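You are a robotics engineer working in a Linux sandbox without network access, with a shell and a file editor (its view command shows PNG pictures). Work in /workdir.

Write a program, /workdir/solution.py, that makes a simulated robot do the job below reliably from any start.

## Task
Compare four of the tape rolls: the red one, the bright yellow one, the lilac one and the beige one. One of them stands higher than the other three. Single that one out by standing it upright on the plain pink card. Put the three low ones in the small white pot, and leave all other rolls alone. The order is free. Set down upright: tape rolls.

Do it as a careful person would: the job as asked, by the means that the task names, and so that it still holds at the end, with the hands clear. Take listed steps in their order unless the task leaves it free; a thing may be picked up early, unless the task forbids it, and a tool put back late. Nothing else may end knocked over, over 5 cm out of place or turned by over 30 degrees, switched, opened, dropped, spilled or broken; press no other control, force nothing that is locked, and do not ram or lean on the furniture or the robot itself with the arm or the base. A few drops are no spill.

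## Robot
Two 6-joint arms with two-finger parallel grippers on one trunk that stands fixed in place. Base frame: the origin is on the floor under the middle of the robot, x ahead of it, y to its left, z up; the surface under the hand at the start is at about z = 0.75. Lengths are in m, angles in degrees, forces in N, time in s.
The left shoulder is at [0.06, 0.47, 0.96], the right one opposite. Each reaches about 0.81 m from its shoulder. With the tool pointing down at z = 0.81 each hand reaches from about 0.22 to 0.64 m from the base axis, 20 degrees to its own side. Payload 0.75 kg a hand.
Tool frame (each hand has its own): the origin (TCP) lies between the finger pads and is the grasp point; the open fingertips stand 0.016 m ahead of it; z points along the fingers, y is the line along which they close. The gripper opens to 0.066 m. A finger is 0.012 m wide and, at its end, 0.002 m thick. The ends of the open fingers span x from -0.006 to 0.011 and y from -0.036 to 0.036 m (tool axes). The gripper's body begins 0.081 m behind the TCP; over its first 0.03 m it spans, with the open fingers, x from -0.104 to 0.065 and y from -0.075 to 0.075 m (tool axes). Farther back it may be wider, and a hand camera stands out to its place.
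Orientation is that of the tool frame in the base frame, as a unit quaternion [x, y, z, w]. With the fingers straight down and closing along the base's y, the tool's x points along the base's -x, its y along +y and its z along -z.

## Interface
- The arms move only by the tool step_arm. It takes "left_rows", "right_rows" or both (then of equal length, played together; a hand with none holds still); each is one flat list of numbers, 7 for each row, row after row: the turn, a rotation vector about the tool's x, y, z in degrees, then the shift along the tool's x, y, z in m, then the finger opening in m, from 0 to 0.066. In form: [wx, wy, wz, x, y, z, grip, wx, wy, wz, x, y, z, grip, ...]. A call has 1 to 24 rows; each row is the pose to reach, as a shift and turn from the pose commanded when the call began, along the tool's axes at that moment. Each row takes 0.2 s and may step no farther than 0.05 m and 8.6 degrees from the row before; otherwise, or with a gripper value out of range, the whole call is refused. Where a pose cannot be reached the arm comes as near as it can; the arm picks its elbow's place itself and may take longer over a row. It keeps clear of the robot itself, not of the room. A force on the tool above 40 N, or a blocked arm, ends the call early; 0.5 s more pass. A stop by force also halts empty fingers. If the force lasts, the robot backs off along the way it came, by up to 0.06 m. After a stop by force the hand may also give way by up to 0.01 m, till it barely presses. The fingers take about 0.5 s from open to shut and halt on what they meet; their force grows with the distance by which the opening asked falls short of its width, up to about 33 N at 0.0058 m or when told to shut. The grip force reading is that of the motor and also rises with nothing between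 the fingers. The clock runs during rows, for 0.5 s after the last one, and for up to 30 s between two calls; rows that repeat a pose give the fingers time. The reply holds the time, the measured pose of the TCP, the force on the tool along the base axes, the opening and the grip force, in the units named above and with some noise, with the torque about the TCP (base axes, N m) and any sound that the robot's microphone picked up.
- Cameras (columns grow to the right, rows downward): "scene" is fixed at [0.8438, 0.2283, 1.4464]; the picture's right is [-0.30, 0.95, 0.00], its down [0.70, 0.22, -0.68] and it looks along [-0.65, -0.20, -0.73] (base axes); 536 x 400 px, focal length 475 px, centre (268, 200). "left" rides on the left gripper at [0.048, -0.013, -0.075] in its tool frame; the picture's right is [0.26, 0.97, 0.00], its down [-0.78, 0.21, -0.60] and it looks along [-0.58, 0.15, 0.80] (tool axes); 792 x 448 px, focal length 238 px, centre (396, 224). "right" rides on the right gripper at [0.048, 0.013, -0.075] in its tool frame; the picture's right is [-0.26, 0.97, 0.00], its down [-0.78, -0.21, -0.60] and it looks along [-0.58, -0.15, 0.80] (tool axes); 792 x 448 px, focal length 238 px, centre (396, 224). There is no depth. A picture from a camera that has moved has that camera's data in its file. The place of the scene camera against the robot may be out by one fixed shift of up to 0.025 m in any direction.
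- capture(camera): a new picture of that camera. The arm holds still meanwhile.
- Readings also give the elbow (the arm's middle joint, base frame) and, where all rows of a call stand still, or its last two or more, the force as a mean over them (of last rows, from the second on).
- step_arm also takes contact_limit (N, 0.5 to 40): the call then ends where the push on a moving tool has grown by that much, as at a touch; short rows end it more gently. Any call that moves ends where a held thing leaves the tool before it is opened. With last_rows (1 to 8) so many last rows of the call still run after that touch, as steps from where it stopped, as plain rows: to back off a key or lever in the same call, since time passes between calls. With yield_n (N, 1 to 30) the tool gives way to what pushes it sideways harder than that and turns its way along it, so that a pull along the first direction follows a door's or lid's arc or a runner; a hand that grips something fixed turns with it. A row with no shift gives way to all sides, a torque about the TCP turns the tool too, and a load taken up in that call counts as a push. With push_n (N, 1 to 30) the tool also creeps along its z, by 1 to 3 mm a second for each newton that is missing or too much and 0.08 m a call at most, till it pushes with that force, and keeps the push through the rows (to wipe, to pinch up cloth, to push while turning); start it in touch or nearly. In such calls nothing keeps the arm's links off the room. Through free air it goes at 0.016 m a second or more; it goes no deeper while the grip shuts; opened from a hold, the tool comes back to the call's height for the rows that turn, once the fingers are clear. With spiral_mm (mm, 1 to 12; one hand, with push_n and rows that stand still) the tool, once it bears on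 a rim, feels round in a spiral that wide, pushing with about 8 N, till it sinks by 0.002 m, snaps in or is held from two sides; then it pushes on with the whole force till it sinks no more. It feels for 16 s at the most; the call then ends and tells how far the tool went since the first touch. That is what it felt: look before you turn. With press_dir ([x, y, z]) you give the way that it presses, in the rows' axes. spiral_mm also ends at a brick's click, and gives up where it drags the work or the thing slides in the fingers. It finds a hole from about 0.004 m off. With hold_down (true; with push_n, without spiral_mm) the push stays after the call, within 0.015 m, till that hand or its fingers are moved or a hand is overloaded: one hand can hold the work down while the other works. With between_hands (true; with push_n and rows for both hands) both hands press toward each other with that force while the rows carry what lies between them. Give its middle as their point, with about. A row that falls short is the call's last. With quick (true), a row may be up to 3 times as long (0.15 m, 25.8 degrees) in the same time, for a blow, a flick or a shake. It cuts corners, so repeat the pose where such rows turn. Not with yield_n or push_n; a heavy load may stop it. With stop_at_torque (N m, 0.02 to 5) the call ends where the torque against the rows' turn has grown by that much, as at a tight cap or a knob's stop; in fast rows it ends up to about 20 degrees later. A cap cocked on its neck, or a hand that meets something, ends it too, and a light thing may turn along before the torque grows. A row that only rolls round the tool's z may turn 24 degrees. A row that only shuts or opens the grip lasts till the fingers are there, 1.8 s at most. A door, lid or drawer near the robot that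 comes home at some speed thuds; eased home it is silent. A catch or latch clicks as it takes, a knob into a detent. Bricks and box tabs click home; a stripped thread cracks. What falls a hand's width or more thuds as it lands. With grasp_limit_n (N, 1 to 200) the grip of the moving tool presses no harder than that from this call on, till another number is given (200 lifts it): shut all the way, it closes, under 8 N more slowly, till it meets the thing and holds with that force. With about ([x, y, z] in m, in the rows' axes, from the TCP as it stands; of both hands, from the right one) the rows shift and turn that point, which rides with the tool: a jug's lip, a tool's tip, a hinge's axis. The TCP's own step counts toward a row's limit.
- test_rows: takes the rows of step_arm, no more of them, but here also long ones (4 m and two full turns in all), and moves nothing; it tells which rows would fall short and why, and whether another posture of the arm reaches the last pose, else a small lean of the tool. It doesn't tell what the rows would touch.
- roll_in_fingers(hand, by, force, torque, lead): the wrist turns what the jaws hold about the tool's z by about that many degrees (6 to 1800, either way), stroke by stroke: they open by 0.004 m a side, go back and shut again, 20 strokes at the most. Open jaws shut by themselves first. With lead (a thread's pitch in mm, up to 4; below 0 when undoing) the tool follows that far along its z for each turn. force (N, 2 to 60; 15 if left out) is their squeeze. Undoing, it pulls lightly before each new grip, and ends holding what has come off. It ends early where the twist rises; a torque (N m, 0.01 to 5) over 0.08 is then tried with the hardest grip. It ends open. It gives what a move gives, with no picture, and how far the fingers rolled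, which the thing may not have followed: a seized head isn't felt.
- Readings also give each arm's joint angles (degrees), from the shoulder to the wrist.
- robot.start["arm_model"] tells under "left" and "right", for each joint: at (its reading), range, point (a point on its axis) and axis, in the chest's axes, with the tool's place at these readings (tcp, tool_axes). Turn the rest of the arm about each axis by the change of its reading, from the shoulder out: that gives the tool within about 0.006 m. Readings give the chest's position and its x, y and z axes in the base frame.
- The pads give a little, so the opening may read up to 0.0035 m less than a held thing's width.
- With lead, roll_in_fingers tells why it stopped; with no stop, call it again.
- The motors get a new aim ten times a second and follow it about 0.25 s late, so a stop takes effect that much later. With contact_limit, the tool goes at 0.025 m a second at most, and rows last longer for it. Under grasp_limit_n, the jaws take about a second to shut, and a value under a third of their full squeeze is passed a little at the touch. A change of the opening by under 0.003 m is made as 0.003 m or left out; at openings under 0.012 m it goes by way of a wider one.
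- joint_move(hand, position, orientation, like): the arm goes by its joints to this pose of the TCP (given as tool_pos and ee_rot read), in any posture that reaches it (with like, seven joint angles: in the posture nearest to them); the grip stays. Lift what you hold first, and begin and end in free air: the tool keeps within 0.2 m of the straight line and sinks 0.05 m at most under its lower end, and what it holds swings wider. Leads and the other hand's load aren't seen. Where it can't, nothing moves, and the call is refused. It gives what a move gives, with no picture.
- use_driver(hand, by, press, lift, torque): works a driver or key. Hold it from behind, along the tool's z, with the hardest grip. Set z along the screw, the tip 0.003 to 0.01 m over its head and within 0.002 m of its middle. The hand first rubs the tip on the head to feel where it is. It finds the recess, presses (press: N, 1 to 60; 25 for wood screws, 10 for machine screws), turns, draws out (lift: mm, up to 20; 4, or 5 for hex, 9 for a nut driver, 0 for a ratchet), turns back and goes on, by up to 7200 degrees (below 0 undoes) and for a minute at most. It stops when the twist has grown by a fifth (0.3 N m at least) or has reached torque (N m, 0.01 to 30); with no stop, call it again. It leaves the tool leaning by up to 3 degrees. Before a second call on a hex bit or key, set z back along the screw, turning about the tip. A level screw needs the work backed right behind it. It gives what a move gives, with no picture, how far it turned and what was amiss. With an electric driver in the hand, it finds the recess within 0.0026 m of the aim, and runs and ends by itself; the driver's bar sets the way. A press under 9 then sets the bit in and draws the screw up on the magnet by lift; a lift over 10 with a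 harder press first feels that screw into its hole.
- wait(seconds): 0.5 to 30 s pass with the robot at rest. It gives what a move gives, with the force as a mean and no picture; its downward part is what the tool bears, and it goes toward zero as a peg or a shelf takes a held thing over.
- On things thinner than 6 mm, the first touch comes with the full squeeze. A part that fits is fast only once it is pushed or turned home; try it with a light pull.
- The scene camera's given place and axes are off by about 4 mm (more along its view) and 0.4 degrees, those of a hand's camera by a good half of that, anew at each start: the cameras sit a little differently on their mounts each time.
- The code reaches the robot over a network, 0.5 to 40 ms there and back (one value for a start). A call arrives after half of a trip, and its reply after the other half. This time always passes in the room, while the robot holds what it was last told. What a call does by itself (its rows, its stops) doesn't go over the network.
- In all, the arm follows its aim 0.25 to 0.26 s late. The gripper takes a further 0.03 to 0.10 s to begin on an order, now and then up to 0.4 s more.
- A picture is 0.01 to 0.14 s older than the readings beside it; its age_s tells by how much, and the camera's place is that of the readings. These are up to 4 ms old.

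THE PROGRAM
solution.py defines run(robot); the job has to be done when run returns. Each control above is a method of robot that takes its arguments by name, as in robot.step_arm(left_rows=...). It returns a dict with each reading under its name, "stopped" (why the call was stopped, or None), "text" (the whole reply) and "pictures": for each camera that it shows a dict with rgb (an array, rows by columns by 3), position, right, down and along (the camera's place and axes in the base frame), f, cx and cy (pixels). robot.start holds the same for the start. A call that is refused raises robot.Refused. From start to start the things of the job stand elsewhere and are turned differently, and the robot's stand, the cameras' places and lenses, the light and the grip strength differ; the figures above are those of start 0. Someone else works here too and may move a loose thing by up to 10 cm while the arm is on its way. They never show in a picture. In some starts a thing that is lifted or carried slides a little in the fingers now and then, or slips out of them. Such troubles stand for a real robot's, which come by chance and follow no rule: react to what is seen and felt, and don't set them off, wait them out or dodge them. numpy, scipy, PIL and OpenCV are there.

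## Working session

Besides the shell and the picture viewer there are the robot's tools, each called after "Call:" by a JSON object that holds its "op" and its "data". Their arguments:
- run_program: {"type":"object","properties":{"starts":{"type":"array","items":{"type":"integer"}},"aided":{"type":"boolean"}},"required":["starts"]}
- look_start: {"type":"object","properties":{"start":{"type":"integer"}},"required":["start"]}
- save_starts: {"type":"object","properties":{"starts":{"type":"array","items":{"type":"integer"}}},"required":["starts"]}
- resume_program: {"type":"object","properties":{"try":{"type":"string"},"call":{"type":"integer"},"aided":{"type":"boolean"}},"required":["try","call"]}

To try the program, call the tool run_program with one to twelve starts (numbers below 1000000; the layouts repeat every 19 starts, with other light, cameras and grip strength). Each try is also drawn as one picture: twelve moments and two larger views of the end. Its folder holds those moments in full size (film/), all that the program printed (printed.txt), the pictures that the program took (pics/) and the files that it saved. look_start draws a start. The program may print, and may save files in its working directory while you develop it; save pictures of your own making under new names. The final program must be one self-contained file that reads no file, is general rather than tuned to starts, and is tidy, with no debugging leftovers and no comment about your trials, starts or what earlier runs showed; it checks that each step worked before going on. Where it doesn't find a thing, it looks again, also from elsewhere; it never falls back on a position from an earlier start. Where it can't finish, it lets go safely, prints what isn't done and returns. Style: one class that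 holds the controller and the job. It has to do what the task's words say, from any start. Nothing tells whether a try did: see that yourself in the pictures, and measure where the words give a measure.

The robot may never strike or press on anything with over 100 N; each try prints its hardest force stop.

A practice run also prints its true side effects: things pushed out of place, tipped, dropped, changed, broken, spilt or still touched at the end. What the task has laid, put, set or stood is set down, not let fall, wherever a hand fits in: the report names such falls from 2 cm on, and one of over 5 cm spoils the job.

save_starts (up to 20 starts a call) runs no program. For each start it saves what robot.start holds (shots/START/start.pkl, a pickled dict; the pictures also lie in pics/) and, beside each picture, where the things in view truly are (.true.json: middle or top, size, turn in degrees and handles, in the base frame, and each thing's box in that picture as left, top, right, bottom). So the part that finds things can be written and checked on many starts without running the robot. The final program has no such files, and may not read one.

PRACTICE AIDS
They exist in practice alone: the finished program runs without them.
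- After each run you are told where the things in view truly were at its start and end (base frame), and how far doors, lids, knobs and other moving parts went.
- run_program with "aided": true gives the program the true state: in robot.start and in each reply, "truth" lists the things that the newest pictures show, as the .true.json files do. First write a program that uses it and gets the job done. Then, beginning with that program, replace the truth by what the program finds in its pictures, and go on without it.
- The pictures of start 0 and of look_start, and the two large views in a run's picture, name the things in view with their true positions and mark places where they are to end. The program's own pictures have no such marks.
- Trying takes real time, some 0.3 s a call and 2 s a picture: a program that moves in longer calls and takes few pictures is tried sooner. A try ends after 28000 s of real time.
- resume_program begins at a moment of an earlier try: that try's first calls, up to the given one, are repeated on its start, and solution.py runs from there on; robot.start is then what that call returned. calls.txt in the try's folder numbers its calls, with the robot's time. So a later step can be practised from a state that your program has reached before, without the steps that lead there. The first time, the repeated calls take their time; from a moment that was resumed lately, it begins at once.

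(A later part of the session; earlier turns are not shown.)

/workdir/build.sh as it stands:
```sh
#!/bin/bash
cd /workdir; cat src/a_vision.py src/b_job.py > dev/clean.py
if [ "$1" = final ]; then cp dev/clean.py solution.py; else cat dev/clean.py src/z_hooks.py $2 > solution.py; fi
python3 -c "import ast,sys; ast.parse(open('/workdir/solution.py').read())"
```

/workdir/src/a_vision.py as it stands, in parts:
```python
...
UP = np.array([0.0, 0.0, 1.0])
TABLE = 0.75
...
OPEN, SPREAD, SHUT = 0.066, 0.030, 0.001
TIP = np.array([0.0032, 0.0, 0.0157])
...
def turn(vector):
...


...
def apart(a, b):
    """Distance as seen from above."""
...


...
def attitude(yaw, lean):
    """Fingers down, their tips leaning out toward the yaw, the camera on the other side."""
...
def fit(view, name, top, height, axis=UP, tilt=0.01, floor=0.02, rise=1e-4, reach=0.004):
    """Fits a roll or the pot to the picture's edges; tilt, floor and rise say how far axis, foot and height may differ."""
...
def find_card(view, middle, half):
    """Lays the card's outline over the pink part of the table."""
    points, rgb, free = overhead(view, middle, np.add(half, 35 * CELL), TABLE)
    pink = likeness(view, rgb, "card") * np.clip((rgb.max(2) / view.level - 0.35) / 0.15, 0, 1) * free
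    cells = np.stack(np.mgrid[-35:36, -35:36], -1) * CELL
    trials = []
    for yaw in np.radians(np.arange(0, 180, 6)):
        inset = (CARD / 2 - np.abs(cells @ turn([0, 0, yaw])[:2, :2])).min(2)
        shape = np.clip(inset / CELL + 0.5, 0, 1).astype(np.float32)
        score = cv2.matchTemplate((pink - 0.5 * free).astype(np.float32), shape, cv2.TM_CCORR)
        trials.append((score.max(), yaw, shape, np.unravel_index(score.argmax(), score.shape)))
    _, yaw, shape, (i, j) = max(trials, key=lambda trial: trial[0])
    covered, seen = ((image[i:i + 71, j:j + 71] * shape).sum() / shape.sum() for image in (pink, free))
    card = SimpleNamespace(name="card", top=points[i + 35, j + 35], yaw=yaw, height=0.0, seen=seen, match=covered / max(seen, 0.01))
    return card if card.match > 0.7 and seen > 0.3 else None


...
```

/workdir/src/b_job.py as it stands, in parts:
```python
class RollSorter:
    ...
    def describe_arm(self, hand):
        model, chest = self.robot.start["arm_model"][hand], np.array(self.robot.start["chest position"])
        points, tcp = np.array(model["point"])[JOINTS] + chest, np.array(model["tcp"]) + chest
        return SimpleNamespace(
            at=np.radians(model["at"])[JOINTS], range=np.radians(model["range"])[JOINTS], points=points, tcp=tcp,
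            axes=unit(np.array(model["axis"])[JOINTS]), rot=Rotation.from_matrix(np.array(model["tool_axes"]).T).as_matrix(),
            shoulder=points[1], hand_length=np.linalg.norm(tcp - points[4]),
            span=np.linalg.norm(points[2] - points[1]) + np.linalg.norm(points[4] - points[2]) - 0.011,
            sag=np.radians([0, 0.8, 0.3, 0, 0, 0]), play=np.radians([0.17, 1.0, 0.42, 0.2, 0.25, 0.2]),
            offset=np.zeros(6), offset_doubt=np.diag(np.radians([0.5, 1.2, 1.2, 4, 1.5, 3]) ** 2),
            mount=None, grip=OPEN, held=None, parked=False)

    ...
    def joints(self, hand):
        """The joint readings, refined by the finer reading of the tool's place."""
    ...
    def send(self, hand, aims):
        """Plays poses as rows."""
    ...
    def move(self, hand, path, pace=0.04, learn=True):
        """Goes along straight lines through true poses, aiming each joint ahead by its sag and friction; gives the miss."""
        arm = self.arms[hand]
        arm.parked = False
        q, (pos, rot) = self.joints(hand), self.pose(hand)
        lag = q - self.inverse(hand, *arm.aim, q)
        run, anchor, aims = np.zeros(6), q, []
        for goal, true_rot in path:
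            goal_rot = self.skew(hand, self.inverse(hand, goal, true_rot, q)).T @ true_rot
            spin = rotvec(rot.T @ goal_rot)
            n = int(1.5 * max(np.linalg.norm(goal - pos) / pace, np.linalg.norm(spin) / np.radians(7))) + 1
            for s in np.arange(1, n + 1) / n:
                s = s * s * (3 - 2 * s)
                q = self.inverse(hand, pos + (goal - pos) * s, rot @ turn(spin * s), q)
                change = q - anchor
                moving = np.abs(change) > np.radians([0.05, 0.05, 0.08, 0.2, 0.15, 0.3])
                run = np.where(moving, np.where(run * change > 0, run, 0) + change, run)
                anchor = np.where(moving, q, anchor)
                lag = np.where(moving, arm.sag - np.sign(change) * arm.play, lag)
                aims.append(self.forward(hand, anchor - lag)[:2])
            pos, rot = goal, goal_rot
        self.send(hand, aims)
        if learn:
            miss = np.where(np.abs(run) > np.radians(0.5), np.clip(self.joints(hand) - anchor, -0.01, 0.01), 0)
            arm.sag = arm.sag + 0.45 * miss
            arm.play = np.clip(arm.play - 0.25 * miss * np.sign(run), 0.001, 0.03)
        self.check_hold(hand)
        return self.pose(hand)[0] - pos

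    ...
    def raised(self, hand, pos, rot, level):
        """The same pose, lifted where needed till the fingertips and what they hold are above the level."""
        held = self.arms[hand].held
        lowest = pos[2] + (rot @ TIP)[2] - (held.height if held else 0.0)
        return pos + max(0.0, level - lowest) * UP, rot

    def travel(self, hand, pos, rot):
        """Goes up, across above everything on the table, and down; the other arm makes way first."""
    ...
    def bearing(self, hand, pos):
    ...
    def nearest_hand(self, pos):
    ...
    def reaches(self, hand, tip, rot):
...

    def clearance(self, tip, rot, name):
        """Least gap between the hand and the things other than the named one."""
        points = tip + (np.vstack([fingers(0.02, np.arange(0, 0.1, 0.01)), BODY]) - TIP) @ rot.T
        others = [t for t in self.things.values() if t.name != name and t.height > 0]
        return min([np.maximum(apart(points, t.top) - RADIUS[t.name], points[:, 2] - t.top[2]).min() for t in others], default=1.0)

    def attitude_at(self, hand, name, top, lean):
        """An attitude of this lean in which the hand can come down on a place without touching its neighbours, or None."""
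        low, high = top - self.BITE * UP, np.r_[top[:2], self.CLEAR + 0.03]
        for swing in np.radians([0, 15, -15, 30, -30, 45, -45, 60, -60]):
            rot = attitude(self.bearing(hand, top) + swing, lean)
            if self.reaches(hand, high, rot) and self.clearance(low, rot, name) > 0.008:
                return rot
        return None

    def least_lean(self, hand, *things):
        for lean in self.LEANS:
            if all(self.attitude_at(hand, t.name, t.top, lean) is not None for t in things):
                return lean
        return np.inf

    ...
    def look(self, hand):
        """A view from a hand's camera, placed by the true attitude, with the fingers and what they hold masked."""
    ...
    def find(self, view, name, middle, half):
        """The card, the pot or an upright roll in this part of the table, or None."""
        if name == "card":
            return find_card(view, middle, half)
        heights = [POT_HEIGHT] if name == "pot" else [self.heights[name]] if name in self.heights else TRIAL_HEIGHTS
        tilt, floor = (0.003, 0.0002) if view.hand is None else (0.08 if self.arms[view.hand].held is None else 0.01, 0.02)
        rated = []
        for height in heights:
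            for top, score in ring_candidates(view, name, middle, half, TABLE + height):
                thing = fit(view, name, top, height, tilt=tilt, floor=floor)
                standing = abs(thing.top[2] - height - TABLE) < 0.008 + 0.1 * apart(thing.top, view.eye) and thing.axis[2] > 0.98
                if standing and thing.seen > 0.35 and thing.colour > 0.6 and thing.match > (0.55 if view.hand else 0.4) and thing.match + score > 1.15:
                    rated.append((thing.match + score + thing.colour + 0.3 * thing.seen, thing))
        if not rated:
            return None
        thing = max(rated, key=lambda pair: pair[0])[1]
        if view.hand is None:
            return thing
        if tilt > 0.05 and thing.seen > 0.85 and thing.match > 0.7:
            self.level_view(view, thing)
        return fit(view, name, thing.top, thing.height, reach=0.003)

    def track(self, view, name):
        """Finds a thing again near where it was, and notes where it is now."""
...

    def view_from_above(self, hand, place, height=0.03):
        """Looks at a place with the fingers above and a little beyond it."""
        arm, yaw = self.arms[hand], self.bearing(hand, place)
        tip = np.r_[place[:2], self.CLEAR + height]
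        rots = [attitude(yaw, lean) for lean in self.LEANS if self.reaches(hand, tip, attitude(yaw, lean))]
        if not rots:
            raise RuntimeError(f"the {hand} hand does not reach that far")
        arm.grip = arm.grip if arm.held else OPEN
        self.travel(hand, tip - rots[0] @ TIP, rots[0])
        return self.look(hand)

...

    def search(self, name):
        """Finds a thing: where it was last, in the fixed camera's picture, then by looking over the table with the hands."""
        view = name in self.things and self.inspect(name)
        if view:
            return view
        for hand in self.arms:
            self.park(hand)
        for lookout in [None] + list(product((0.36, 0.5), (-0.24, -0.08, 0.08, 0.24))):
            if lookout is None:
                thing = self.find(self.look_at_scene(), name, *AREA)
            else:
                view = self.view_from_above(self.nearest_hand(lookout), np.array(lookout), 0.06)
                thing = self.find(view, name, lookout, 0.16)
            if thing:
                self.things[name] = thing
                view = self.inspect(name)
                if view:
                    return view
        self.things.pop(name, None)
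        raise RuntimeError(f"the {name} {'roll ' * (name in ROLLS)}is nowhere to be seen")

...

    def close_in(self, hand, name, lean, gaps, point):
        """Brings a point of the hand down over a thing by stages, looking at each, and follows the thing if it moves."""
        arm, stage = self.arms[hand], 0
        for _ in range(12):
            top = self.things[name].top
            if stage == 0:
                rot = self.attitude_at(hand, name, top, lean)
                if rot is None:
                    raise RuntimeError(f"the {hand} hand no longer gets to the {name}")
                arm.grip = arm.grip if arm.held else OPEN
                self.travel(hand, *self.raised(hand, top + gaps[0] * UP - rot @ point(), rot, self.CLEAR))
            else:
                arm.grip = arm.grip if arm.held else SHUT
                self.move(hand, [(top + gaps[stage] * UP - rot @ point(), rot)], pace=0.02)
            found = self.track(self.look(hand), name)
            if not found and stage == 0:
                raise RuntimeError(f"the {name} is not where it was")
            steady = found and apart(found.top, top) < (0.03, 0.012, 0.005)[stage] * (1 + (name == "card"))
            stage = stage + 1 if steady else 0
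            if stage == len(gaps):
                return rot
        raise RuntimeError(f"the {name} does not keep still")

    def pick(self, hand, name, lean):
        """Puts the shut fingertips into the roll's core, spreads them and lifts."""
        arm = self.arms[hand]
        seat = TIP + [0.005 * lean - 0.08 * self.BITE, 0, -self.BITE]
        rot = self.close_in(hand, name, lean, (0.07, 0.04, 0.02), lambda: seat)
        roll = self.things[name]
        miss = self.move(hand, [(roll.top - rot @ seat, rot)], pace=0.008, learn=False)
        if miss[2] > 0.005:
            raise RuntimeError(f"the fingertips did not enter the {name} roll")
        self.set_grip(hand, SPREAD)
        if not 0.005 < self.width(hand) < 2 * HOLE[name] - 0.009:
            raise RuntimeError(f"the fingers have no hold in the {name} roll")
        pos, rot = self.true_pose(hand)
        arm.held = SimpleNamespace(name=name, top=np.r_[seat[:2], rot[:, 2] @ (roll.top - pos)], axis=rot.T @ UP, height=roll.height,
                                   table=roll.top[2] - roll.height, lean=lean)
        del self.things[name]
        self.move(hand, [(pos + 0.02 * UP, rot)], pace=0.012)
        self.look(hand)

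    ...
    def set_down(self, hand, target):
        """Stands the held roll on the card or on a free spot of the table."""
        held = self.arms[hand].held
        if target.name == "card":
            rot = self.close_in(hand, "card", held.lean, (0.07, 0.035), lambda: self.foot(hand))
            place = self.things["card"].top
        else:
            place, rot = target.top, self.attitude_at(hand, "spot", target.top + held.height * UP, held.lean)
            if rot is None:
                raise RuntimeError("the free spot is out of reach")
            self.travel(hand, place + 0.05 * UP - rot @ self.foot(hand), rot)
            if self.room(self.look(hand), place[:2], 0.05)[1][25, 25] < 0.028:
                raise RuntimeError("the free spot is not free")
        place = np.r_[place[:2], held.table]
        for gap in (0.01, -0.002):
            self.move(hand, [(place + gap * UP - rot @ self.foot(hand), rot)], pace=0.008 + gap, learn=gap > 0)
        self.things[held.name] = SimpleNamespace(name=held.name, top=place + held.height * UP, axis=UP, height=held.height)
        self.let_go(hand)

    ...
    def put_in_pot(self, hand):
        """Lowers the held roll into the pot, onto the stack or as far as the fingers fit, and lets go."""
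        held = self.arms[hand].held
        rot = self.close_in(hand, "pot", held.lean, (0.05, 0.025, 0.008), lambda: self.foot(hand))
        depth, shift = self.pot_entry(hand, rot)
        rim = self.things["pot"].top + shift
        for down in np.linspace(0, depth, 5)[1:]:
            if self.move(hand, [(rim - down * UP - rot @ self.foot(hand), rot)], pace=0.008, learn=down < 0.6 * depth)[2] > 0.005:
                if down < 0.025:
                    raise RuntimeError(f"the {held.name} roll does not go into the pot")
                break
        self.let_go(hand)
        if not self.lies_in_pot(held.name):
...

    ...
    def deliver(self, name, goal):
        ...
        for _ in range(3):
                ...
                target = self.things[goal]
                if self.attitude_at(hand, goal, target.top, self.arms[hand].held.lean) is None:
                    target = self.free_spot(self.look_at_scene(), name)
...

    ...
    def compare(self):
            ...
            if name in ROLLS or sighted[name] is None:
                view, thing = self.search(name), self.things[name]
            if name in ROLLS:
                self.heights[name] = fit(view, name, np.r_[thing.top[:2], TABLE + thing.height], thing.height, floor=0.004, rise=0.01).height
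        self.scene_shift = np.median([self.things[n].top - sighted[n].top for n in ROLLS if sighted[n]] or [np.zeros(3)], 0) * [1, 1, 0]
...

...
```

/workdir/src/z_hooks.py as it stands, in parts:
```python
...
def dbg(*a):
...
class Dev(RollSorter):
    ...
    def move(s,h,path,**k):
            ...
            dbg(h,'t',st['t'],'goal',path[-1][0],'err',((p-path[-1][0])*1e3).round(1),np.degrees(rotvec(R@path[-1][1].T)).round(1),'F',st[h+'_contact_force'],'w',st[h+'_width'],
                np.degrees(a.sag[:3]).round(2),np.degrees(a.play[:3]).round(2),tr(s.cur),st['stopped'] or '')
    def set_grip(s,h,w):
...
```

```bash
cd /workdir; python3 - <<'EOF'
import re
p='src/b_job.py'; s=open(p).read()
def rep(a,b,cnt=1):
    global s
    assert s.count(a)>=1,a
    s=s.replace(a,b) if cnt==0 else s.replace(a,b,cnt)
rep("np.linalg.norm(points[4] - points[2]) - 0.011,","np.linalg.norm(points[4] - points[2]) - 0.026,")
rep("""        self.send(hand, aims)
        if learn:""","""        elbow = self.joints(hand)[2]
        self.send(hand, aims)
        if min(elbow, q[2]) < np.radians(42) and abs(elbow - q[2]) > np.radians(10):
            self.state = self.robot.wait(seconds=0.5)  # a stretched arm takes longer to settle
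        if learn:""")
rep("(held.height if held else 0.0)","(held.height - self.BITE if held else 0.0)")
rep("""        low, high = top - self.BITE * UP, np.r_[top[:2], self.CLEAR + 0.03]
""","""        low, high = top - self.BITE * UP, np.r_[top[:2], self.CLEAR + hang]
""")
rep("def attitude_at(self, hand, name, top, lean):","def attitude_at(self, hand, name, top, lean, hang):")
rep("""    def least_lean(self, hand, *things):
        for lean in self.LEANS:
            if all(self.attitude_at(hand, t.name, t.top, lean) is not None for t in things):
""","""    def least_lean(self, hand, roll, target):
        for lean in self.LEANS:
            if all(self.attitude_at(hand, t, roll.name, lean) is not None for t in (roll, target)):
""")
rep("""    def attitude_at(self, hand, name, top, lean, hang):
        \"\"\"An attitude of this lean in which the hand can come down on a place without touching its neighbours, or None.\"\"\"
        low, high = top - self.BITE * UP, np.r_[top[:2], self.CLEAR + hang]
""","""    def attitude_at(self, hand, place, roll, lean):
        \"\"\"An attitude of this lean in which the hand can take or leave the roll at a place, clear of the neighbours, or None.\"\"\"
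        hang = self.heights[roll] - self.BITE
        low, high = np.r_[place.top[:2], TABLE + hang + 0.02 * (place.name == "pot")], np.r_[place.top[:2], self.CLEAR + hang]
""")
rep("self.bearing(hand, top) + swing, lean)","self.bearing(hand, low) + swing, lean)")
rep("self.clearance(low, rot, name) > 0.008","self.clearance(low, rot, (place.name, roll)) > 0.008")
rep("def clearance(self, tip, rot, name):","def clearance(self, tip, rot, names):")
rep("other than the named one.","other than the named ones.")
rep("if t.name != name and t.height > 0]","if t.name not in names and t.height > 0]")
# viewing
a=s.index("    def view_from_above("); b=s.index("    def search(")
s=s[:a]+'''    def view_from_above(self, hand, place, back=0.0, level=0.03):
        """Points the fingers at a place from above everything, or at a point this much short of it, and looks."""
        arm, yaw = self.arms[hand], self.bearing(hand, place)
        aside = np.copysign(0.06, arm.shoulder[1]) if arm.held else 0.0  # so that the held roll does not cover the place
        for lean in self.LEANS[self.LEANS >= (arm.held.lean if arm.held else 0)]:
            rot = attitude(yaw, lean)
            tip = place + turn([0, 0, yaw]) @ [-back, aside, 0] - rot[:, 2] * (self.CLEAR + level - place[2]) / np.cos(lean)
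            if self.reaches(hand, tip + 0.01 * UP, rot):
                arm.grip = arm.grip if arm.held else OPEN
                self.travel(hand, *self.raised(hand, tip - rot @ TIP, rot, self.CLEAR))
                return self.look(hand)
        raise RuntimeError(f"the {hand} hand does not reach that far")

    def inspect(self, name, hand=None, back=0.0):
        """Looks at a thing from close by; gives the view, or None where the thing is not there."""
        for _ in range(4):
            place = self.things[name].top
            near = [h for h, arm in self.arms.items() if arm.held or not arm.parked and apart(arm.shoulder, place) < 0.66]
            view = self.view_from_above(hand or (near + [self.nearest_hand(place)])[0], place, back)
            if not self.track(view, name):
                return None
            if apart(self.things[name].top, place) < 0.04:
                return view
        return None

'''+s[b:]
rep("view = self.view_from_above(self.nearest_hand(lookout), np.array(lookout), 0.06)","view = self.view_from_above(self.nearest_hand(lookout), np.r_[lookout, TABLE], level=0.06)")
rep("""    def search(self, name):""","""    def search(self, name, back=0.0):""")
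rep("view = name in self.things and self.inspect(name)","view = name in self.things and self.inspect(name, back=back)")
rep("                view = self.inspect(name)\n","                view = self.inspect(name, back=back)\n")
a=s.index("    def close_in("); b=s.index("    def pick(")
s=s[:a]+'''    def close_in(self, hand, name, roll, lean, gaps, point):
        """Brings a point of the hand down over a thing by stages, looking at each, and begins anew if the thing moves."""
        arm = self.arms[hand]
        for _ in range(4):
            if not self.inspect(name, hand):
                raise RuntimeError(f"the {name} is not where it was")
            rot = self.attitude_at(hand, self.things[name], roll, lean)
            if rot is None:
                raise RuntimeError(f"the {hand} hand no longer gets to the {name}")
            arm.grip = arm.grip if arm.held else SHUT
            for gap, slack in zip(gaps, (0.012, 0.005)):
                top = self.things[name].top
                if gap == gaps[0]:
                    self.travel(hand, top + gap * UP - rot @ point(), rot)
                else:
                    self.move(hand, [(top + gap * UP - rot @ point(), rot)], pace=0.012)
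                found = self.track(self.look(hand), name)
                if not found or apart(found.top, top) > slack:
                    break
            else:
                return rot
        raise RuntimeError(f"the {name} does not keep still")

'''+s[b:]
rep("self.close_in(hand, name, lean, (0.07, 0.04, 0.02), lambda: seat)","self.close_in(hand, name, name, lean, (0.04, 0.02), lambda: seat)")
rep('self.close_in(hand, "card", held.lean, (0.07, 0.035), lambda','self.close_in(hand, "card", held.name, held.lean, (0.04,), lambda')
rep('self.attitude_at(hand, "spot", target.top + held.height * UP, held.lean)','self.attitude_at(hand, target, held.name, held.lean)')
rep('self.close_in(hand, "pot", held.lean, (0.05, 0.025, 0.008), lambda','self.close_in(hand, "pot", held.name, held.lean, (0.024, 0.008), lambda')
rep("self.attitude_at(hand, goal, target.top, self.arms[hand].held.lean)","self.attitude_at(hand, target, name, self.arms[hand].held.lean)")
rep("view, thing = self.search(name), self.things[name]","view, thing = self.search(name, back=0.045), self.things[name]")
rep("fit(view, name, np.r_[thing.top[:2], TABLE + thing.height], thing.height, floor=0.004, rise=0.01).height","fit(view, name, thing.top, thing.height, rise=0.01).height\n                thing.height = self.heights[name]")
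rep("return find_card(view, middle, half)","return find_card(view, middle, half)")
open(p,'w').write(s)
p='src/a_vision.py'; s=open(p).read()
rep('''    """Lays the card's outline over the pink part of the table."""''','''    """Lays the card's outline over the pink part of the table; where hidden edges leave a choice, it keeps near the middle."""''')
rep("cv2.TM_CCORR)\n","cv2.TM_CCORR) - pull\n")
rep("    trials = []\n","    pull, trials = 2500 * np.minimum(apart(points[35:-35, 35:-35], middle), 0.03), []\n")
open(p,'w').write(s)
p='src/z_hooks.py'; s=open(p).read()
rep("np.degrees(a.sag[:3]).round(2)","'elb',st[h+'_joint angles'][3],np.degrees(a.sag[:3]).round(2)")
open(p,'w').write(s)
EOF
./build.sh dev
cat > dev/rep.sh <<'EOF'
#!/bin/bash
# summary of runs with prefix $1
cd /workdir
for d in runs/$1_start*; do echo "## $d"; grep -h "PRINT\|PLAN\|INPOT\|SOUND" $d/dbg.txt | sed 's/  */ /g' | cut -c1-${2:-110}; done
EOF
chmod +x dev/rep.sh
```

```text
(no output)
```

Call:
{"op": "run_program", "data": {"starts": [0,3,5,6,9,10,13,18], "aided": true}}

```text
start 0: the program ran to its end; ended at 279 s after 242 calls; force stops 0; side effects: none; picture: runs/012_start0/film.png
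truly, at the start (base frame, m): wide map tape roll middle [0.292, 0.039, 0.772], turned 49.0 degrees; pink journalling card middle [0.487, 0.201, 0.75], turned 125.0 degrees; spare red tape roll middle [0.386, 0.235, 0.757], turned 92.0 degrees; spare lilac tape roll middle [0.279, -0.129, 0.757], turned -81.0 degrees; spare mustard tape roll middle [0.386, -0.082, 0.757], turned -62.0 degrees; small white pot middle [0.47, 0.05, 0.785], turned 77.0 degrees; double-sided tape roll middle [0.588, -0.238, 0.754], turned 177.0 degrees; small kraft tape roll middle [0.66, -0.123, 0.756], turned -168.0 degrees; playground photo middle [0.661, -0.208, 0.751], its own corners [[0.599, -0.18, 0.751], [0.613, -0.256, 0.751], [0.723, -0.235, 0.751], [0.709, -0.16, 0.751]], 100% lying open; botanical book page middle [0.658, -0.228, 0.75], its own corners [[0.57, -0.19, 0.75], [0.605, -0.308, 0.75], [0.747, -0.266, 0.75], [0.712, -0.148, 0.75]], 100% lying open
truly, at the end (base frame, m): wide map tape roll middle [0.488, 0.2, 0.788], turned 72.0 degrees; pink journalling card middle [0.489, 0.199, 0.75], turned 125.0 degrees; spare red tape roll middle [0.488, 0.198, 0.758], turned 101.0 degrees; white cup top [0.47, 0.05, 0.754], turned 77.0 degrees; spare lilac tape roll middle [0.279, -0.129, 0.757], turned -81.0 degrees; spare mustard tape roll middle [0.386, -0.082, 0.757], turned -62.0 degrees; pen cap middle [0.549, 0.44, 0.756], turned -88.0 degrees; black journal pen middle [0.547, 0.494, 0.755], turned -88.0 degrees; double-sided tape roll middle [0.588, -0.238, 0.754], turned 177.0 degrees; small white pot middle [0.47, 0.05, 0.785], turned 77.0 degrees
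truly, parts that move: bead page marker turns from -100 (shut) to 100 (open) degrees: 0.4 at the start, 0.4 to 0.4 on the way, 0.4 at the end; bead page marker turns from -100 (shut) to 100 (open) degrees: 0.4 at the start, 0.4 to 0.4 on the way, 0.4 at the end; squared page turns from 0 (shut) to 180 (open) degrees: 180 at the start, 180 to 180 on the way, 180 at the end; journal front cover turns from 0 (shut) to 180 (open) degrees: 180 at the start, 180 to 180 on the way, 180 at the end; checked page turns from 0 (shut) to 180 (open) degrees: -0 at the start, -0 to -0 on the way, -0 at the end; tea-stained page turns from 0 (shut) to 180 (open) degrees: -0 at the start, -0 to -0 on the way, -0 at the end; blue page turns from 0 (shut) to 180 (open) degrees: -0 at the start, -0 to -0 on the way, -0 at the end; bead page marker turns from -100 (shut) to 100 (open) degrees: 0.4 at the start, 0.4 to 0.4 on the way, 0.4 at the end
Heights in mm: lilac 15, red 15, yellow 15, beige 44
Trouble with the red roll: the left hand no longer gets to the pot.
Trouble with the red roll: there is no free spot on the table.
Trouble with the red roll: there is no free spot on the table.
Trouble with the red roll: there is no free spot on the table.
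Trouble with the red roll: there is no free spot on the table.
Trouble with the red roll: there is no free spot on the table.
Not done: the red roll is not in the pot.
Trouble with the lilac roll: there is no free spot on the table.
Trouble with the lilac roll: there is no free spot on the table.
Trouble with the lilac roll: there is no free spot on the table.
Trouble with the lilac roll: there is no free spot on the table.
Trouble with the lilac roll: there is no free spot on the table.
Trouble with the lilac roll: there is no free spot on the table.
Not done: the lilac roll is not in the pot.
Trouble with the yellow roll: there is no free spot on the table.
Trouble with the yellow roll: there is no free spot on the table.
Trouble with the yellow roll: there is no free spot on the table.
Trouble with the yellow roll: there is no free spot on the table.
Trouble with the yellow roll: there is no free spot on the table.
Trouble with the yellow roll: there is no free spot on the table.
Not done: the yellow roll is not in the pot.
Trouble with the beige roll: the left hand no longer gets to the beige.
Trouble with the beige roll: the beige roll is nowhere to be seen.
Trouble with the beige roll: the card is nowhere to be seen.
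Trouble with the beige roll: the card is nowhere to be seen.
Trouble with the beige roll: the card is nowhere to be seen.
Not done: the beige roll does not stand on the card.

start 3: the program ran to its end; ended at 576 s after 429 calls; force stops 3, the hardest at 63 N; side effects: tape red is still touched; picture: runs/012_start3/film.png
truly, at the start (base frame, m): wide map tape roll middle [0.329, 0.092, 0.772], turned 3.0 degrees; pink journalling card middle [0.54, 0.135, 0.75], turned 116.0 degrees; spare red tape roll middle [0.333, -0.001, 0.757], turned 133.0 degrees; white cup top [0.521, -0.014, 0.754], turned 160.0 degrees; spare lilac tape roll middle [0.425, -0.135, 0.757], turned -92.0 degrees; spare mustard tape roll middle [0.343, -0.153, 0.757], turned 132.0 degrees; small white pot middle [0.521, -0.014, 0.785], turned 160.0 degrees
truly, at the end (base frame, m): wide map tape roll middle [0.541, 0.131, 0.773], turned 25.0 degrees; pink journalling card middle [0.54, 0.135, 0.75], turned 116.0 degrees; spare red tape roll middle [0.237, -0.343, 0.972], turned 70.0 degrees; white cup top [0.521, -0.014, 0.754], turned 159.0 degrees; spare lilac tape roll middle [0.523, -0.013, 0.776], turned -89.0 degrees; black journal pen middle [0.597, 0.394, 0.755], turned -88.0 degrees; pen cap middle [0.599, 0.34, 0.756], turned -88.0 degrees; double-sided tape roll middle [0.638, -0.338, 0.754], turned 177.0 degrees
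truly, parts that move: bead page marker turns from -100 (shut) to 100 (open) degrees: 0.4 at the start, 0.4 to 0.4 on the way, 0.4 at the end; bead page marker turns from -100 (shut) to 100 (open) degrees: 0.4 at the start, 0.4 to 0.4 on the way, 0.4 at the end; checked page turns from 0 (shut) to 180 (open) degrees: -0 at the start, -0 to -0 on the way, -0 at the end; tea-stained page turns from 0 (shut) to 180 (open) degrees: -0 at the start, -0 to -0 on the way, -0 at the end; blue page turns from 0 (shut) to 180 (open) degrees: -0 at the start, -0 to -0 on the way, -0 at the end; squared page turns from 0 (shut) to 180 (open) degrees: 180 at the start, 180 to 180 on the way, 180 at the end; journal front cover turns from 0 (shut) to 180 (open) degrees: 180 at the start, 180 to 180 on the way, 180 at the end; bead page marker turns from -100 (shut) to 100 (open) degrees: 0.4 at the start, 0.4 to 0.4 on the way, 0.4 at the end
Heights in mm: lilac 15, red 15, yellow 16, beige 44
Trouble with the yellow roll: the pot is not where it was.
Trouble with the yellow roll: the yellow roll is no longer on the fingers.
Trouble with the yellow roll: stopped in row 1 (right hand): the force on the tool passed its limit at 40 N (the readings are from after the stop); the commanded pose is now the measured one.
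Trouble with the yellow roll: stopped in row 1 (right hand): the force on the tool passed its limit at 40 N (the readings are from after the stop); the commanded pose is now the measured one.
Trouble with the yellow roll: stopped in row 1 (right hand): the force on the tool passed its limit at 63 N (the readings are from after the stop); the commanded pose is now the measured one.
Trouble with the red roll: the fingers have no hold in the red roll.
Trouble with the red roll: the red roll is no longer on the fingers.
Trouble with the red roll: the red roll is nowhere to be seen.
Trouble with the red roll: the red roll is nowhere to be seen.
Trouble with the red roll: the red roll is nowhere to be seen.
Trouble with the red roll: the red roll is nowhere to be seen.
Not done: the red roll is not in the pot.

start 5: the program ran to its end; ended at 174 s after 132 calls; force stops 0; side effects: none; picture: runs/012_start5/film.png
truly, at the start (base frame, m): wide map tape roll middle [0.375, -0.003, 0.772], turned -73.0 degrees; pink journalling card middle [0.466, 0.144, 0.75], turned 124.0 degrees; spare red tape roll middle [0.374, 0.195, 0.757], turned 105.0 degrees; white cup top [0.495, -0.16, 0.754], turned 84.0 degrees; spare lilac tape roll middle [0.416, -0.288, 0.757], turned -66.0 degrees; spare mustard tape roll middle [0.325, -0.086, 0.757], turned 24.0 degrees; small white pot middle [0.495, -0.16, 0.785], turned 84.0 degrees; curl of backing paper middle [0.616, 0.112, 0.753], its own corners [[0.645, 0.122, 0.75], [0.597, 0.085, 0.75], [0.597, 0.085, 0.756], [0.645, 0.122, 0.756]], 77% lying open; bead page marker middle [0.642, 0.029, 0.755], turned to 0.4 degrees (shut -100.0, open 100.0); bead page marker middle [0.643, 0.012, 0.755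], turned to 0.4 degrees (shut -100.0, open 100.0)
truly, at the end (base frame, m): wide map tape roll middle [0.467, 0.141, 0.773], turned -57.0 degrees; pink journalling card middle [0.466, 0.144, 0.75], turned 124.0 degrees; spare red tape roll middle [0.495, -0.161, 0.791], turned 56.0 degrees; white cup top [0.495, -0.16, 0.754], turned 84.0 degrees; spare lilac tape roll middle [0.495, -0.161, 0.761], turned -55.0 degrees; spare mustard tape roll middle [0.496, -0.161, 0.776], turned 4.0 degrees; pen cap middle [0.549, 0.39, 0.756], turned -88.0 degrees; small white pot middle [0.495, -0.16, 0.785], turned 84.0 degrees; double-sided tape roll middle [0.588, -0.288, 0.754], turned 177.0 degrees; meadow sticker photo middle [0.616, 0.473, 0.751], turned -90.0 degrees
truly, parts that move: bead page marker turns from -100 (shut) to 100 (open) degrees: 0.4 at the start, 0.4 to 0.4 on the way, 0.4 at the end; bead page marker turns from -100 (shut) to 100 (open) degrees: 0.4 at the start, 0.4 to 0.4 on the way, 0.4 at the end; squared page turns from 0 (shut) to 180 (open) degrees: 180 at the start, 180 to 180 on the way, 180 at the end; bead page marker turns from -100 (shut) to 100 (open) degrees: 0.4 at the start, 0.4 to 0.4 on the way, 0.4 at the end; journal front cover turns from 0 (shut) to 180 (open) degrees: 180 at the start, 180 to 180 on the way, 180 at the end; blue page turns from 0 (shut) to 180 (open) degrees: -0 at the start, -0 to -0 on the way, -0 at the end; tea-stained page turns from 0 (shut) to 180 (open) degrees: -0 at the start, -0 to -0 on the way, -0 at the end; checked page turns from 0 (shut) to 180 (open) degrees: -0 at the start, -0 to -0 on the way, -0 at the end
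Heights in mm: lilac 14, red 15, yellow 16, beige 44

start 6: the program ran to its end; ended at 230 s after 176 calls; force stops 0; side effects: none; picture: runs/012_start6/film.png
truly, at the start (base frame, m): wide map tape roll middle [0.335, 0.028, 0.772], turned 113.0 degrees; pink journalling card middle [0.431, 0.12, 0.75], turned -177.0 degrees; spare red tape roll middle [0.388, 0.251, 0.757], turned -77.0 degrees; spare lilac tape roll middle [0.465, -0.289, 0.757], turned -30.0 degrees; spare mustard tape roll middle [0.337, -0.093, 0.757], turned 157.0 degrees; small white pot middle [0.543, -0.088, 0.785], turned 15.0 degrees; curl of backing paper middle [0.666, 0.112, 0.753], its own corners [[0.695, 0.122, 0.75], [0.647, 0.085, 0.75], [0.647, 0.085, 0.756], [0.695, 0.122, 0.756]], 77% lying open
truly, at the end (base frame, m): wide map tape roll middle [0.433, 0.121, 0.773], turned 128.0 degrees; pink journalling card middle [0.431, 0.12, 0.75], turned -177.0 degrees; spare red tape roll middle [0.542, -0.09, 0.791], turned -110.0 degrees; white cup top [0.543, -0.088, 0.754], turned 15.0 degrees; spare lilac tape roll middle [0.546, -0.086, 0.761], turned -24.0 degrees; spare mustard tape roll middle [0.544, -0.087, 0.776], turned 143.0 degrees; pen cap middle [0.599, 0.39, 0.756], turned -88.0 degrees; small white pot middle [0.543, -0.088, 0.785], turned 15.0 degrees; double-sided tape roll middle [0.638, -0.288, 0.754], turned 177.0 degrees
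truly, parts that move: bead page marker turns from -100 (shut) to 100 (open) degrees: 0.4 at the start, 0.4 to 0.4 on the way, 0.4 at the end; bead page marker turns from -100 (shut) to 100 (open) degrees: 0.4 at the start, 0.4 to 0.4 on the way, 0.4 at the end; bead page marker turns from -100 (shut) to 100 (open) degrees: 0.4 at the start, 0.4 to 0.4 on the way, 0.4 at the end; checked page turns from 0 (shut) to 180 (open) degrees: -0 at the start, -0 to -0 on the way, -0 at the end; tea-stained page turns from 0 (shut) to 180 (open) degrees: -0 at the start, -0 to -0 on the way, -0 at the end; blue page turns from 0 (shut) to 180 (open) degrees: -0 at the start, -0 to -0 on the way, -0 at the end; squared page turns from 0 (shut) to 180 (open) degrees: 180 at the start, 180 to 180 on the way, 180 at the end; journal front cover turns from 0 (shut) to 180 (open) degrees: 180 at the start, 180 to 180 on the way, 180 at the end
Heights in mm: lilac 14, red 15, yellow 16, beige 44
Trouble with the lilac roll: the right hand no longer gets to the pot.

start 9: the program ran to its end; ended at 199 s after 158 calls; force stops 0; side effects: none; picture: runs/012_start9/film.png
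truly, at the start (base frame, m): wide map tape roll middle [0.385, 0.079, 0.772], turned -129.0 degrees; pink journalling card middle [0.548, 0.086, 0.75], turned -86.0 degrees; spare red tape roll middle [0.481, 0.18, 0.757], turned 171.0 degrees; white cup top [0.496, -0.078, 0.754], turned -30.0 degrees; spare lilac tape roll middle [0.472, -0.175, 0.757], turned -99.0 degrees; spare mustard tape roll middle [0.326, -0.007, 0.757], turned 91.0 degrees; small white pot middle [0.496, -0.078, 0.785], turned -30.0 degrees
truly, at the end (base frame, m): wide map tape roll middle [0.546, 0.085, 0.773], turned -117.0 degrees; pink journalling card middle [0.549, 0.085, 0.75], turned -85.0 degrees; spare red tape roll middle [0.496, -0.079, 0.791], turned 130.0 degrees; white cup top [0.496, -0.078, 0.754], turned -30.0 degrees; spare mustard tape roll middle [0.497, -0.078, 0.776], turned 79.0 degrees; small white pot middle [0.496, -0.078, 0.785], turned -30.0 degrees; double-sided tape roll middle [0.638, -0.288, 0.754], turned 177.0 degrees
truly, parts that move: bead page marker turns from -100 (shut) to 100 (open) degrees: 0.4 at the start, 0.4 to 0.4 on the way, 0.4 at the end; bead page marker turns from -100 (shut) to 100 (open) degrees: 0.4 at the start, 0.4 to 0.4 on the way, 0.4 at the end; squared page turns from 0 (shut) to 180 (open) degrees: 180 at the start, 180 to 180 on the way, 180 at the end; journal front cover turns from 0 (shut) to 180 (open) degrees: 180 at the start, 180 to 180 on the way, 180 at the end; tea-stained page turns from 0 (shut) to 180 (open) degrees: -0 at the start, -0 to -0 on the way, -0 at the end; blue page turns from 0 (shut) to 180 (open) degrees: -0 at the start, -0 to -0 on the way, -0 at the end; checked page turns from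 0 (shut) to 180 (open) degrees: -0 at the start, -0 to -0 on the way, -0 at the end
Heights in mm: lilac 15, red 15, yellow 16, beige 44
Trouble with the yellow roll: the right hand no longer gets to the pot.

start 10: the program ran to its end; ended at 227 s after 196 calls; force stops 0; side effects: none; picture: runs/012_start10/film.png
truly, at the start (base frame, m): wide map tape roll middle [0.226, 0.055, 0.772], turned 94.0 degrees; pink journalling card middle [0.415, 0.179, 0.75], turned 167.0 degrees; spare red tape roll middle [0.26, 0.17, 0.757], turned 41.0 degrees; white cup top [0.397, 0.004, 0.754], turned 65.0 degrees; spare lilac tape roll middle [0.317, -0.167, 0.757], turned -112.0 degrees; spare mustard tape roll middle [0.31, -0.031, 0.757], turned -80.0 degrees; small white pot middle [0.397, 0.004, 0.785], turned 65.0 degrees; curl of backing paper middle [0.566, 0.112, 0.753], its own corners [[0.595, 0.122, 0.75], [0.547, 0.085, 0.75], [0.547, 0.085, 0.756], [0.595, 0.122, 0.756]], 77% lying open; black journal pen middle [0.497, 0.444, 0.755], turned -88.0 degrees; double-sided tape roll middle [0.538, -0.288, 0.754], turned 177.0 degrees; small kraft tape roll middle [0.61, -0.173, 0.756], turned -168.0 degrees; wide lime tape roll middle [0.681, 0.341, 0.766], turned 67.0 degrees; playground photo middle [0.611, -0.258, 0.751], its own corners [[0.549, -0.23, 0.751], [0.563, -0.306, 0.751], [0.673, -0.285, 0.751], [0.659, -0.21, 0.751]], 100% lying open; meadow sticker photo middle [0.566, 0.473, 0.751], turned -90.0 degrees; botanical book page middle [0.608, -0.278, 0.75], its own corners [[0.52, -0.24, 0.75], [0.555, -0.358, 0.75], [0.697, -0.316, 0.75], [0.662, -0.198, 0.75]], 100% lying open; squared page middle [0.705, 0.079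, 0.754], turned to 180.0 degrees (shut 0.0, open 180.0)
truly, at the end (base frame, m): wide map tape roll middle [0.415, 0.179, 0.773], turned 120.0 degrees; pink journalling card middle [0.415, 0.179, 0.75], turned 167.0 degrees; white cup top [0.397, 0.004, 0.754], turned 65.0 degrees; spare lilac tape roll middle [0.399, 0.003, 0.791], turned -84.0 degrees; spare mustard tape roll middle [0.398, 0.003, 0.776], turned -70.0 degrees; pen cap middle [0.499, 0.39, 0.756], turned -88.0 degrees; black journal pen middle [0.497, 0.444, 0.755], turned -88.0 degrees; double-sided tape roll middle [0.538, -0.288, 0.754], turned 177.0 degrees; meadow sticker photo middle [0.566, 0.473, 0.751], turned -90.0 degrees; botanical book page middle [0.608, -0.278, 0.75], its own corners [[0.52, -0.24, 0.75], [0.555, -0.358, 0.75], [0.697, -0.316, 0.75], [0.662, -0.198, 0.75]], 100% lying open; beach sticker photo middle [0.566, 0.557, 0.751], turned -90.0 degrees; playground photo middle [0.611, -0.258, 0.751], its own corners [[0.549, -0.23, 0.751], [0.563, -0.306, 0.751], [0.673, -0.285, 0.751], [0.659, -0.21, 0.751]], 100% lying open; small white pot middle [0.397, 0.004, 0.785], turned 65.0 degrees; poem page middle [0.635, -0.356, 0.751], its own corners [[0.583, -0.245, 0.751], [0.516, -0.385, 0.75], [0.687, -0.465, 0.763], [0.755, -0.328, 0.75]], 100% lying open
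truly, parts that move: squared page turns from 0 (shut) to 180 (open) degrees: 180 at the start, 180 to 180 on the way, 180 at the end; bead page marker turns from -100 (shut) to 100 (open) degrees: 0.4 at the start, 0.4 to 0.4 on the way, 0.4 at the end; bead page marker turns from -100 (shut) to 100 (open) degrees: 0.4 at the start, 0.4 to 0.4 on the way, 0.4 at the end; bead page marker turns from -100 (shut) to 100 (open) degrees: 0.4 at the start, 0.4 to 0.4 on the way, 0.4 at the end; journal front cover turns from 0 (shut) to 180 (open) degrees: 180 at the start, 180 to 180 on the way, 180 at the end; checked page turns from 0 (shut) to 180 (open) degrees: -0 at the start, -0 to -0 on the way, -0 at the end; tea-stained page turns from 0 (shut) to 180 (open) degrees: -0 at the start, -0 to -0 on the way, -0 at the end; blue page turns from 0 (shut) to 180 (open) degrees: -0 at the start, -0 to -0 on the way, -0 at the end
Heights in mm: lilac 14, red 15, yellow 15, beige 44
Trouble with the lilac roll: the right hand no longer gets to the pot.
Trouble with the lilac roll: the lilac does not keep still.
Trouble with the lilac roll: the lilac does not keep still.

start 13: the program ran to its end; ended at 250 s after 205 calls; force stops 0; side effects: none; picture: runs/012_start13/film.png
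truly, at the start (base frame, m): wide map tape roll middle [0.378, 0.043, 0.772], turned -2.0 degrees; pink journalling card middle [0.413, 0.179, 0.75], turned 157.0 degrees; spare red tape roll middle [0.297, 0.179, 0.757], turned -57.0 degrees; white cup top [0.477, 0.055, 0.754], turned -127.0 degrees; spare lilac tape roll middle [0.385, -0.141, 0.757], turned 70.0 degrees; spare mustard tape roll middle [0.294, -0.145, 0.757], turned -140.0 degrees; small white pot middle [0.477, 0.055, 0.785], turned -127.0 degrees; double-sided tape roll middle [0.588, -0.238, 0.754], turned 177.0 degrees; small kraft tape roll middle [0.66, -0.123, 0.756], turned -168.0 degrees; playground photo middle [0.661, -0.208, 0.751], its own corners [[0.599, -0.181, 0.751], [0.613, -0.256, 0.751], [0.723, -0.235, 0.751], [0.709, -0.16, 0.751]], 100% lying open; botanical book page middle [0.658, -0.228, 0.75], its own corners [[0.57, -0.19, 0.75], [0.605, -0.308, 0.75], [0.747, -0.266, 0.75], [0.712, -0.148, 0.75]], 100% lying open; bead page marker middle [0.643, 0.062, 0.755], turned to 0.4 degrees (shut -100.0, open 100.0); bead page marker middle [0.642, 0.079, 0.755], turned to 0.4 degrees (shut -100.0, open 100.0)
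truly, at the end (base frame, m): wide map tape roll middle [0.413, 0.179, 0.773], turned 10.0 degrees; pink journalling card middle [0.413, 0.179, 0.75], turned 157.0 degrees; spare red tape roll middle [0.48, 0.054, 0.761], turned -51.0 degrees; white cup top [0.477, 0.055, 0.754], turned -127.0 degrees; spare lilac tape roll middle [0.477, 0.056, 0.791], turned 102.0 degrees; spare mustard tape roll middle [0.479, 0.053, 0.776], turned -125.0 degrees; pen cap middle [0.549, 0.44, 0.756], turned -88.0 degrees; black journal pen middle [0.547, 0.494, 0.755], turned -88.0 degrees; small white pot middle [0.477, 0.055, 0.785], turned -127.0 degrees
truly, parts that move: bead page marker turns from -100 (shut) to 100 (open) degrees: 0.4 at the start, 0.4 to 0.4 on the way, 0.4 at the end; bead page marker turns from -100 (shut) to 100 (open) degrees: 0.4 at the start, 0.4 to 0.4 on the way, 0.4 at the end; bead page marker turns from -100 (shut) to 100 (open) degrees: 0.4 at the start, 0.4 to 0.4 on the way, 0.4 at the end; squared page turns from 0 (shut) to 180 (open) degrees: 180 at the start, 180 to 180 on the way, 180 at the end; journal front cover turns from 0 (shut) to 180 (open) degrees: 180 at the start, 180 to 180 on the way, 180 at the end; checked page turns from 0 (shut) to 180 (open) degrees: -0 at the start, -0 to -0 on the way, -0 at the end; tea-stained page turns from 0 (shut) to 180 (open) degrees: -0 at the start, -0 to -0 on the way, -0 at the end; blue page turns from 0 (shut) to 180 (open) degrees: -0 at the start, -0 to -0 on the way, -0 at the end
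Heights in mm: lilac 15, red 15, yellow 15, beige 44
Trouble with the lilac roll: the lilac does not keep still.

start 18: the program ran to its end; ended at 142 s after 117 calls; force stops 0; side effects: none; picture: runs/012_start18/film.png
truly, at the start (base frame, m): wide map tape roll middle [0.376, -0.014, 0.772], turned 114.0 degrees; pink journalling card middle [0.514, 0.156, 0.75], turned -97.0 degrees; spare red tape roll middle [0.493, -0.005, 0.757], turned -20.0 degrees; spare lilac tape roll middle [0.397, -0.265, 0.757], turned -144.0 degrees; spare mustard tape roll middle [0.366, -0.126, 0.757], turned -104.0 degrees; small white pot middle [0.479, -0.167, 0.785], turned -69.0 degrees
truly, at the end (base frame, m): wide map tape roll middle [0.514, 0.156, 0.773], turned 136.0 degrees; pink journalling card middle [0.514, 0.156, 0.75], turned -97.0 degrees; spare red tape roll middle [0.48, -0.167, 0.791], turned -30.0 degrees; white cup top [0.479, -0.167, 0.754], turned -69.0 degrees; spare lilac tape roll middle [0.48, -0.167, 0.761], turned -128.0 degrees; spare mustard tape roll middle [0.479, -0.166, 0.776], turned -116.0 degrees; small white pot middle [0.479, -0.167, 0.785], turned -69.0 degrees; pen cap middle [0.599, 0.34, 0.756], turned -88.0 degrees; black journal pen middle [0.597, 0.394, 0.755], turned -88.0 degrees; double-sided tape roll middle [0.638, -0.338, 0.754], turned 177.0 degrees
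truly, parts that move: bead page marker turns from -100 (shut) to 100 (open) degrees: 0.4 at the start, 0.4 to 0.4 on the way, 0.4 at the end; bead page marker turns from -100 (shut) to 100 (open) degrees: 0.4 at the start, 0.4 to 0.4 on the way, 0.4 at the end; checked page turns from 0 (shut) to 180 (open) degrees: -0 at the start, -0 to -0 on the way, -0 at the end; tea-stained page turns from 0 (shut) to 180 (open) degrees: -0 at the start, -0 to -0 on the way, -0 at the end; blue page turns from 0 (shut) to 180 (open) degrees: -0 at the start, -0 to -0 on the way, -0 at the end; bead page marker turns from -100 (shut) to 100 (open) degrees: 0.4 at the start, 0.4 to 0.4 on the way, 0.4 at the end; squared page turns from 0 (shut) to 180 (open) degrees: 180 at the start, 180 to 180 on the way, 180 at the end; journal front cover turns from 0 (shut) to 180 (open) degrees: 180 at the start, 180 to 180 on the way, 180 at the end
Heights in mm: lilac 14, red 15, yellow 16, beige 44
Trouble with the lilac roll: the pot is not where it was.
```

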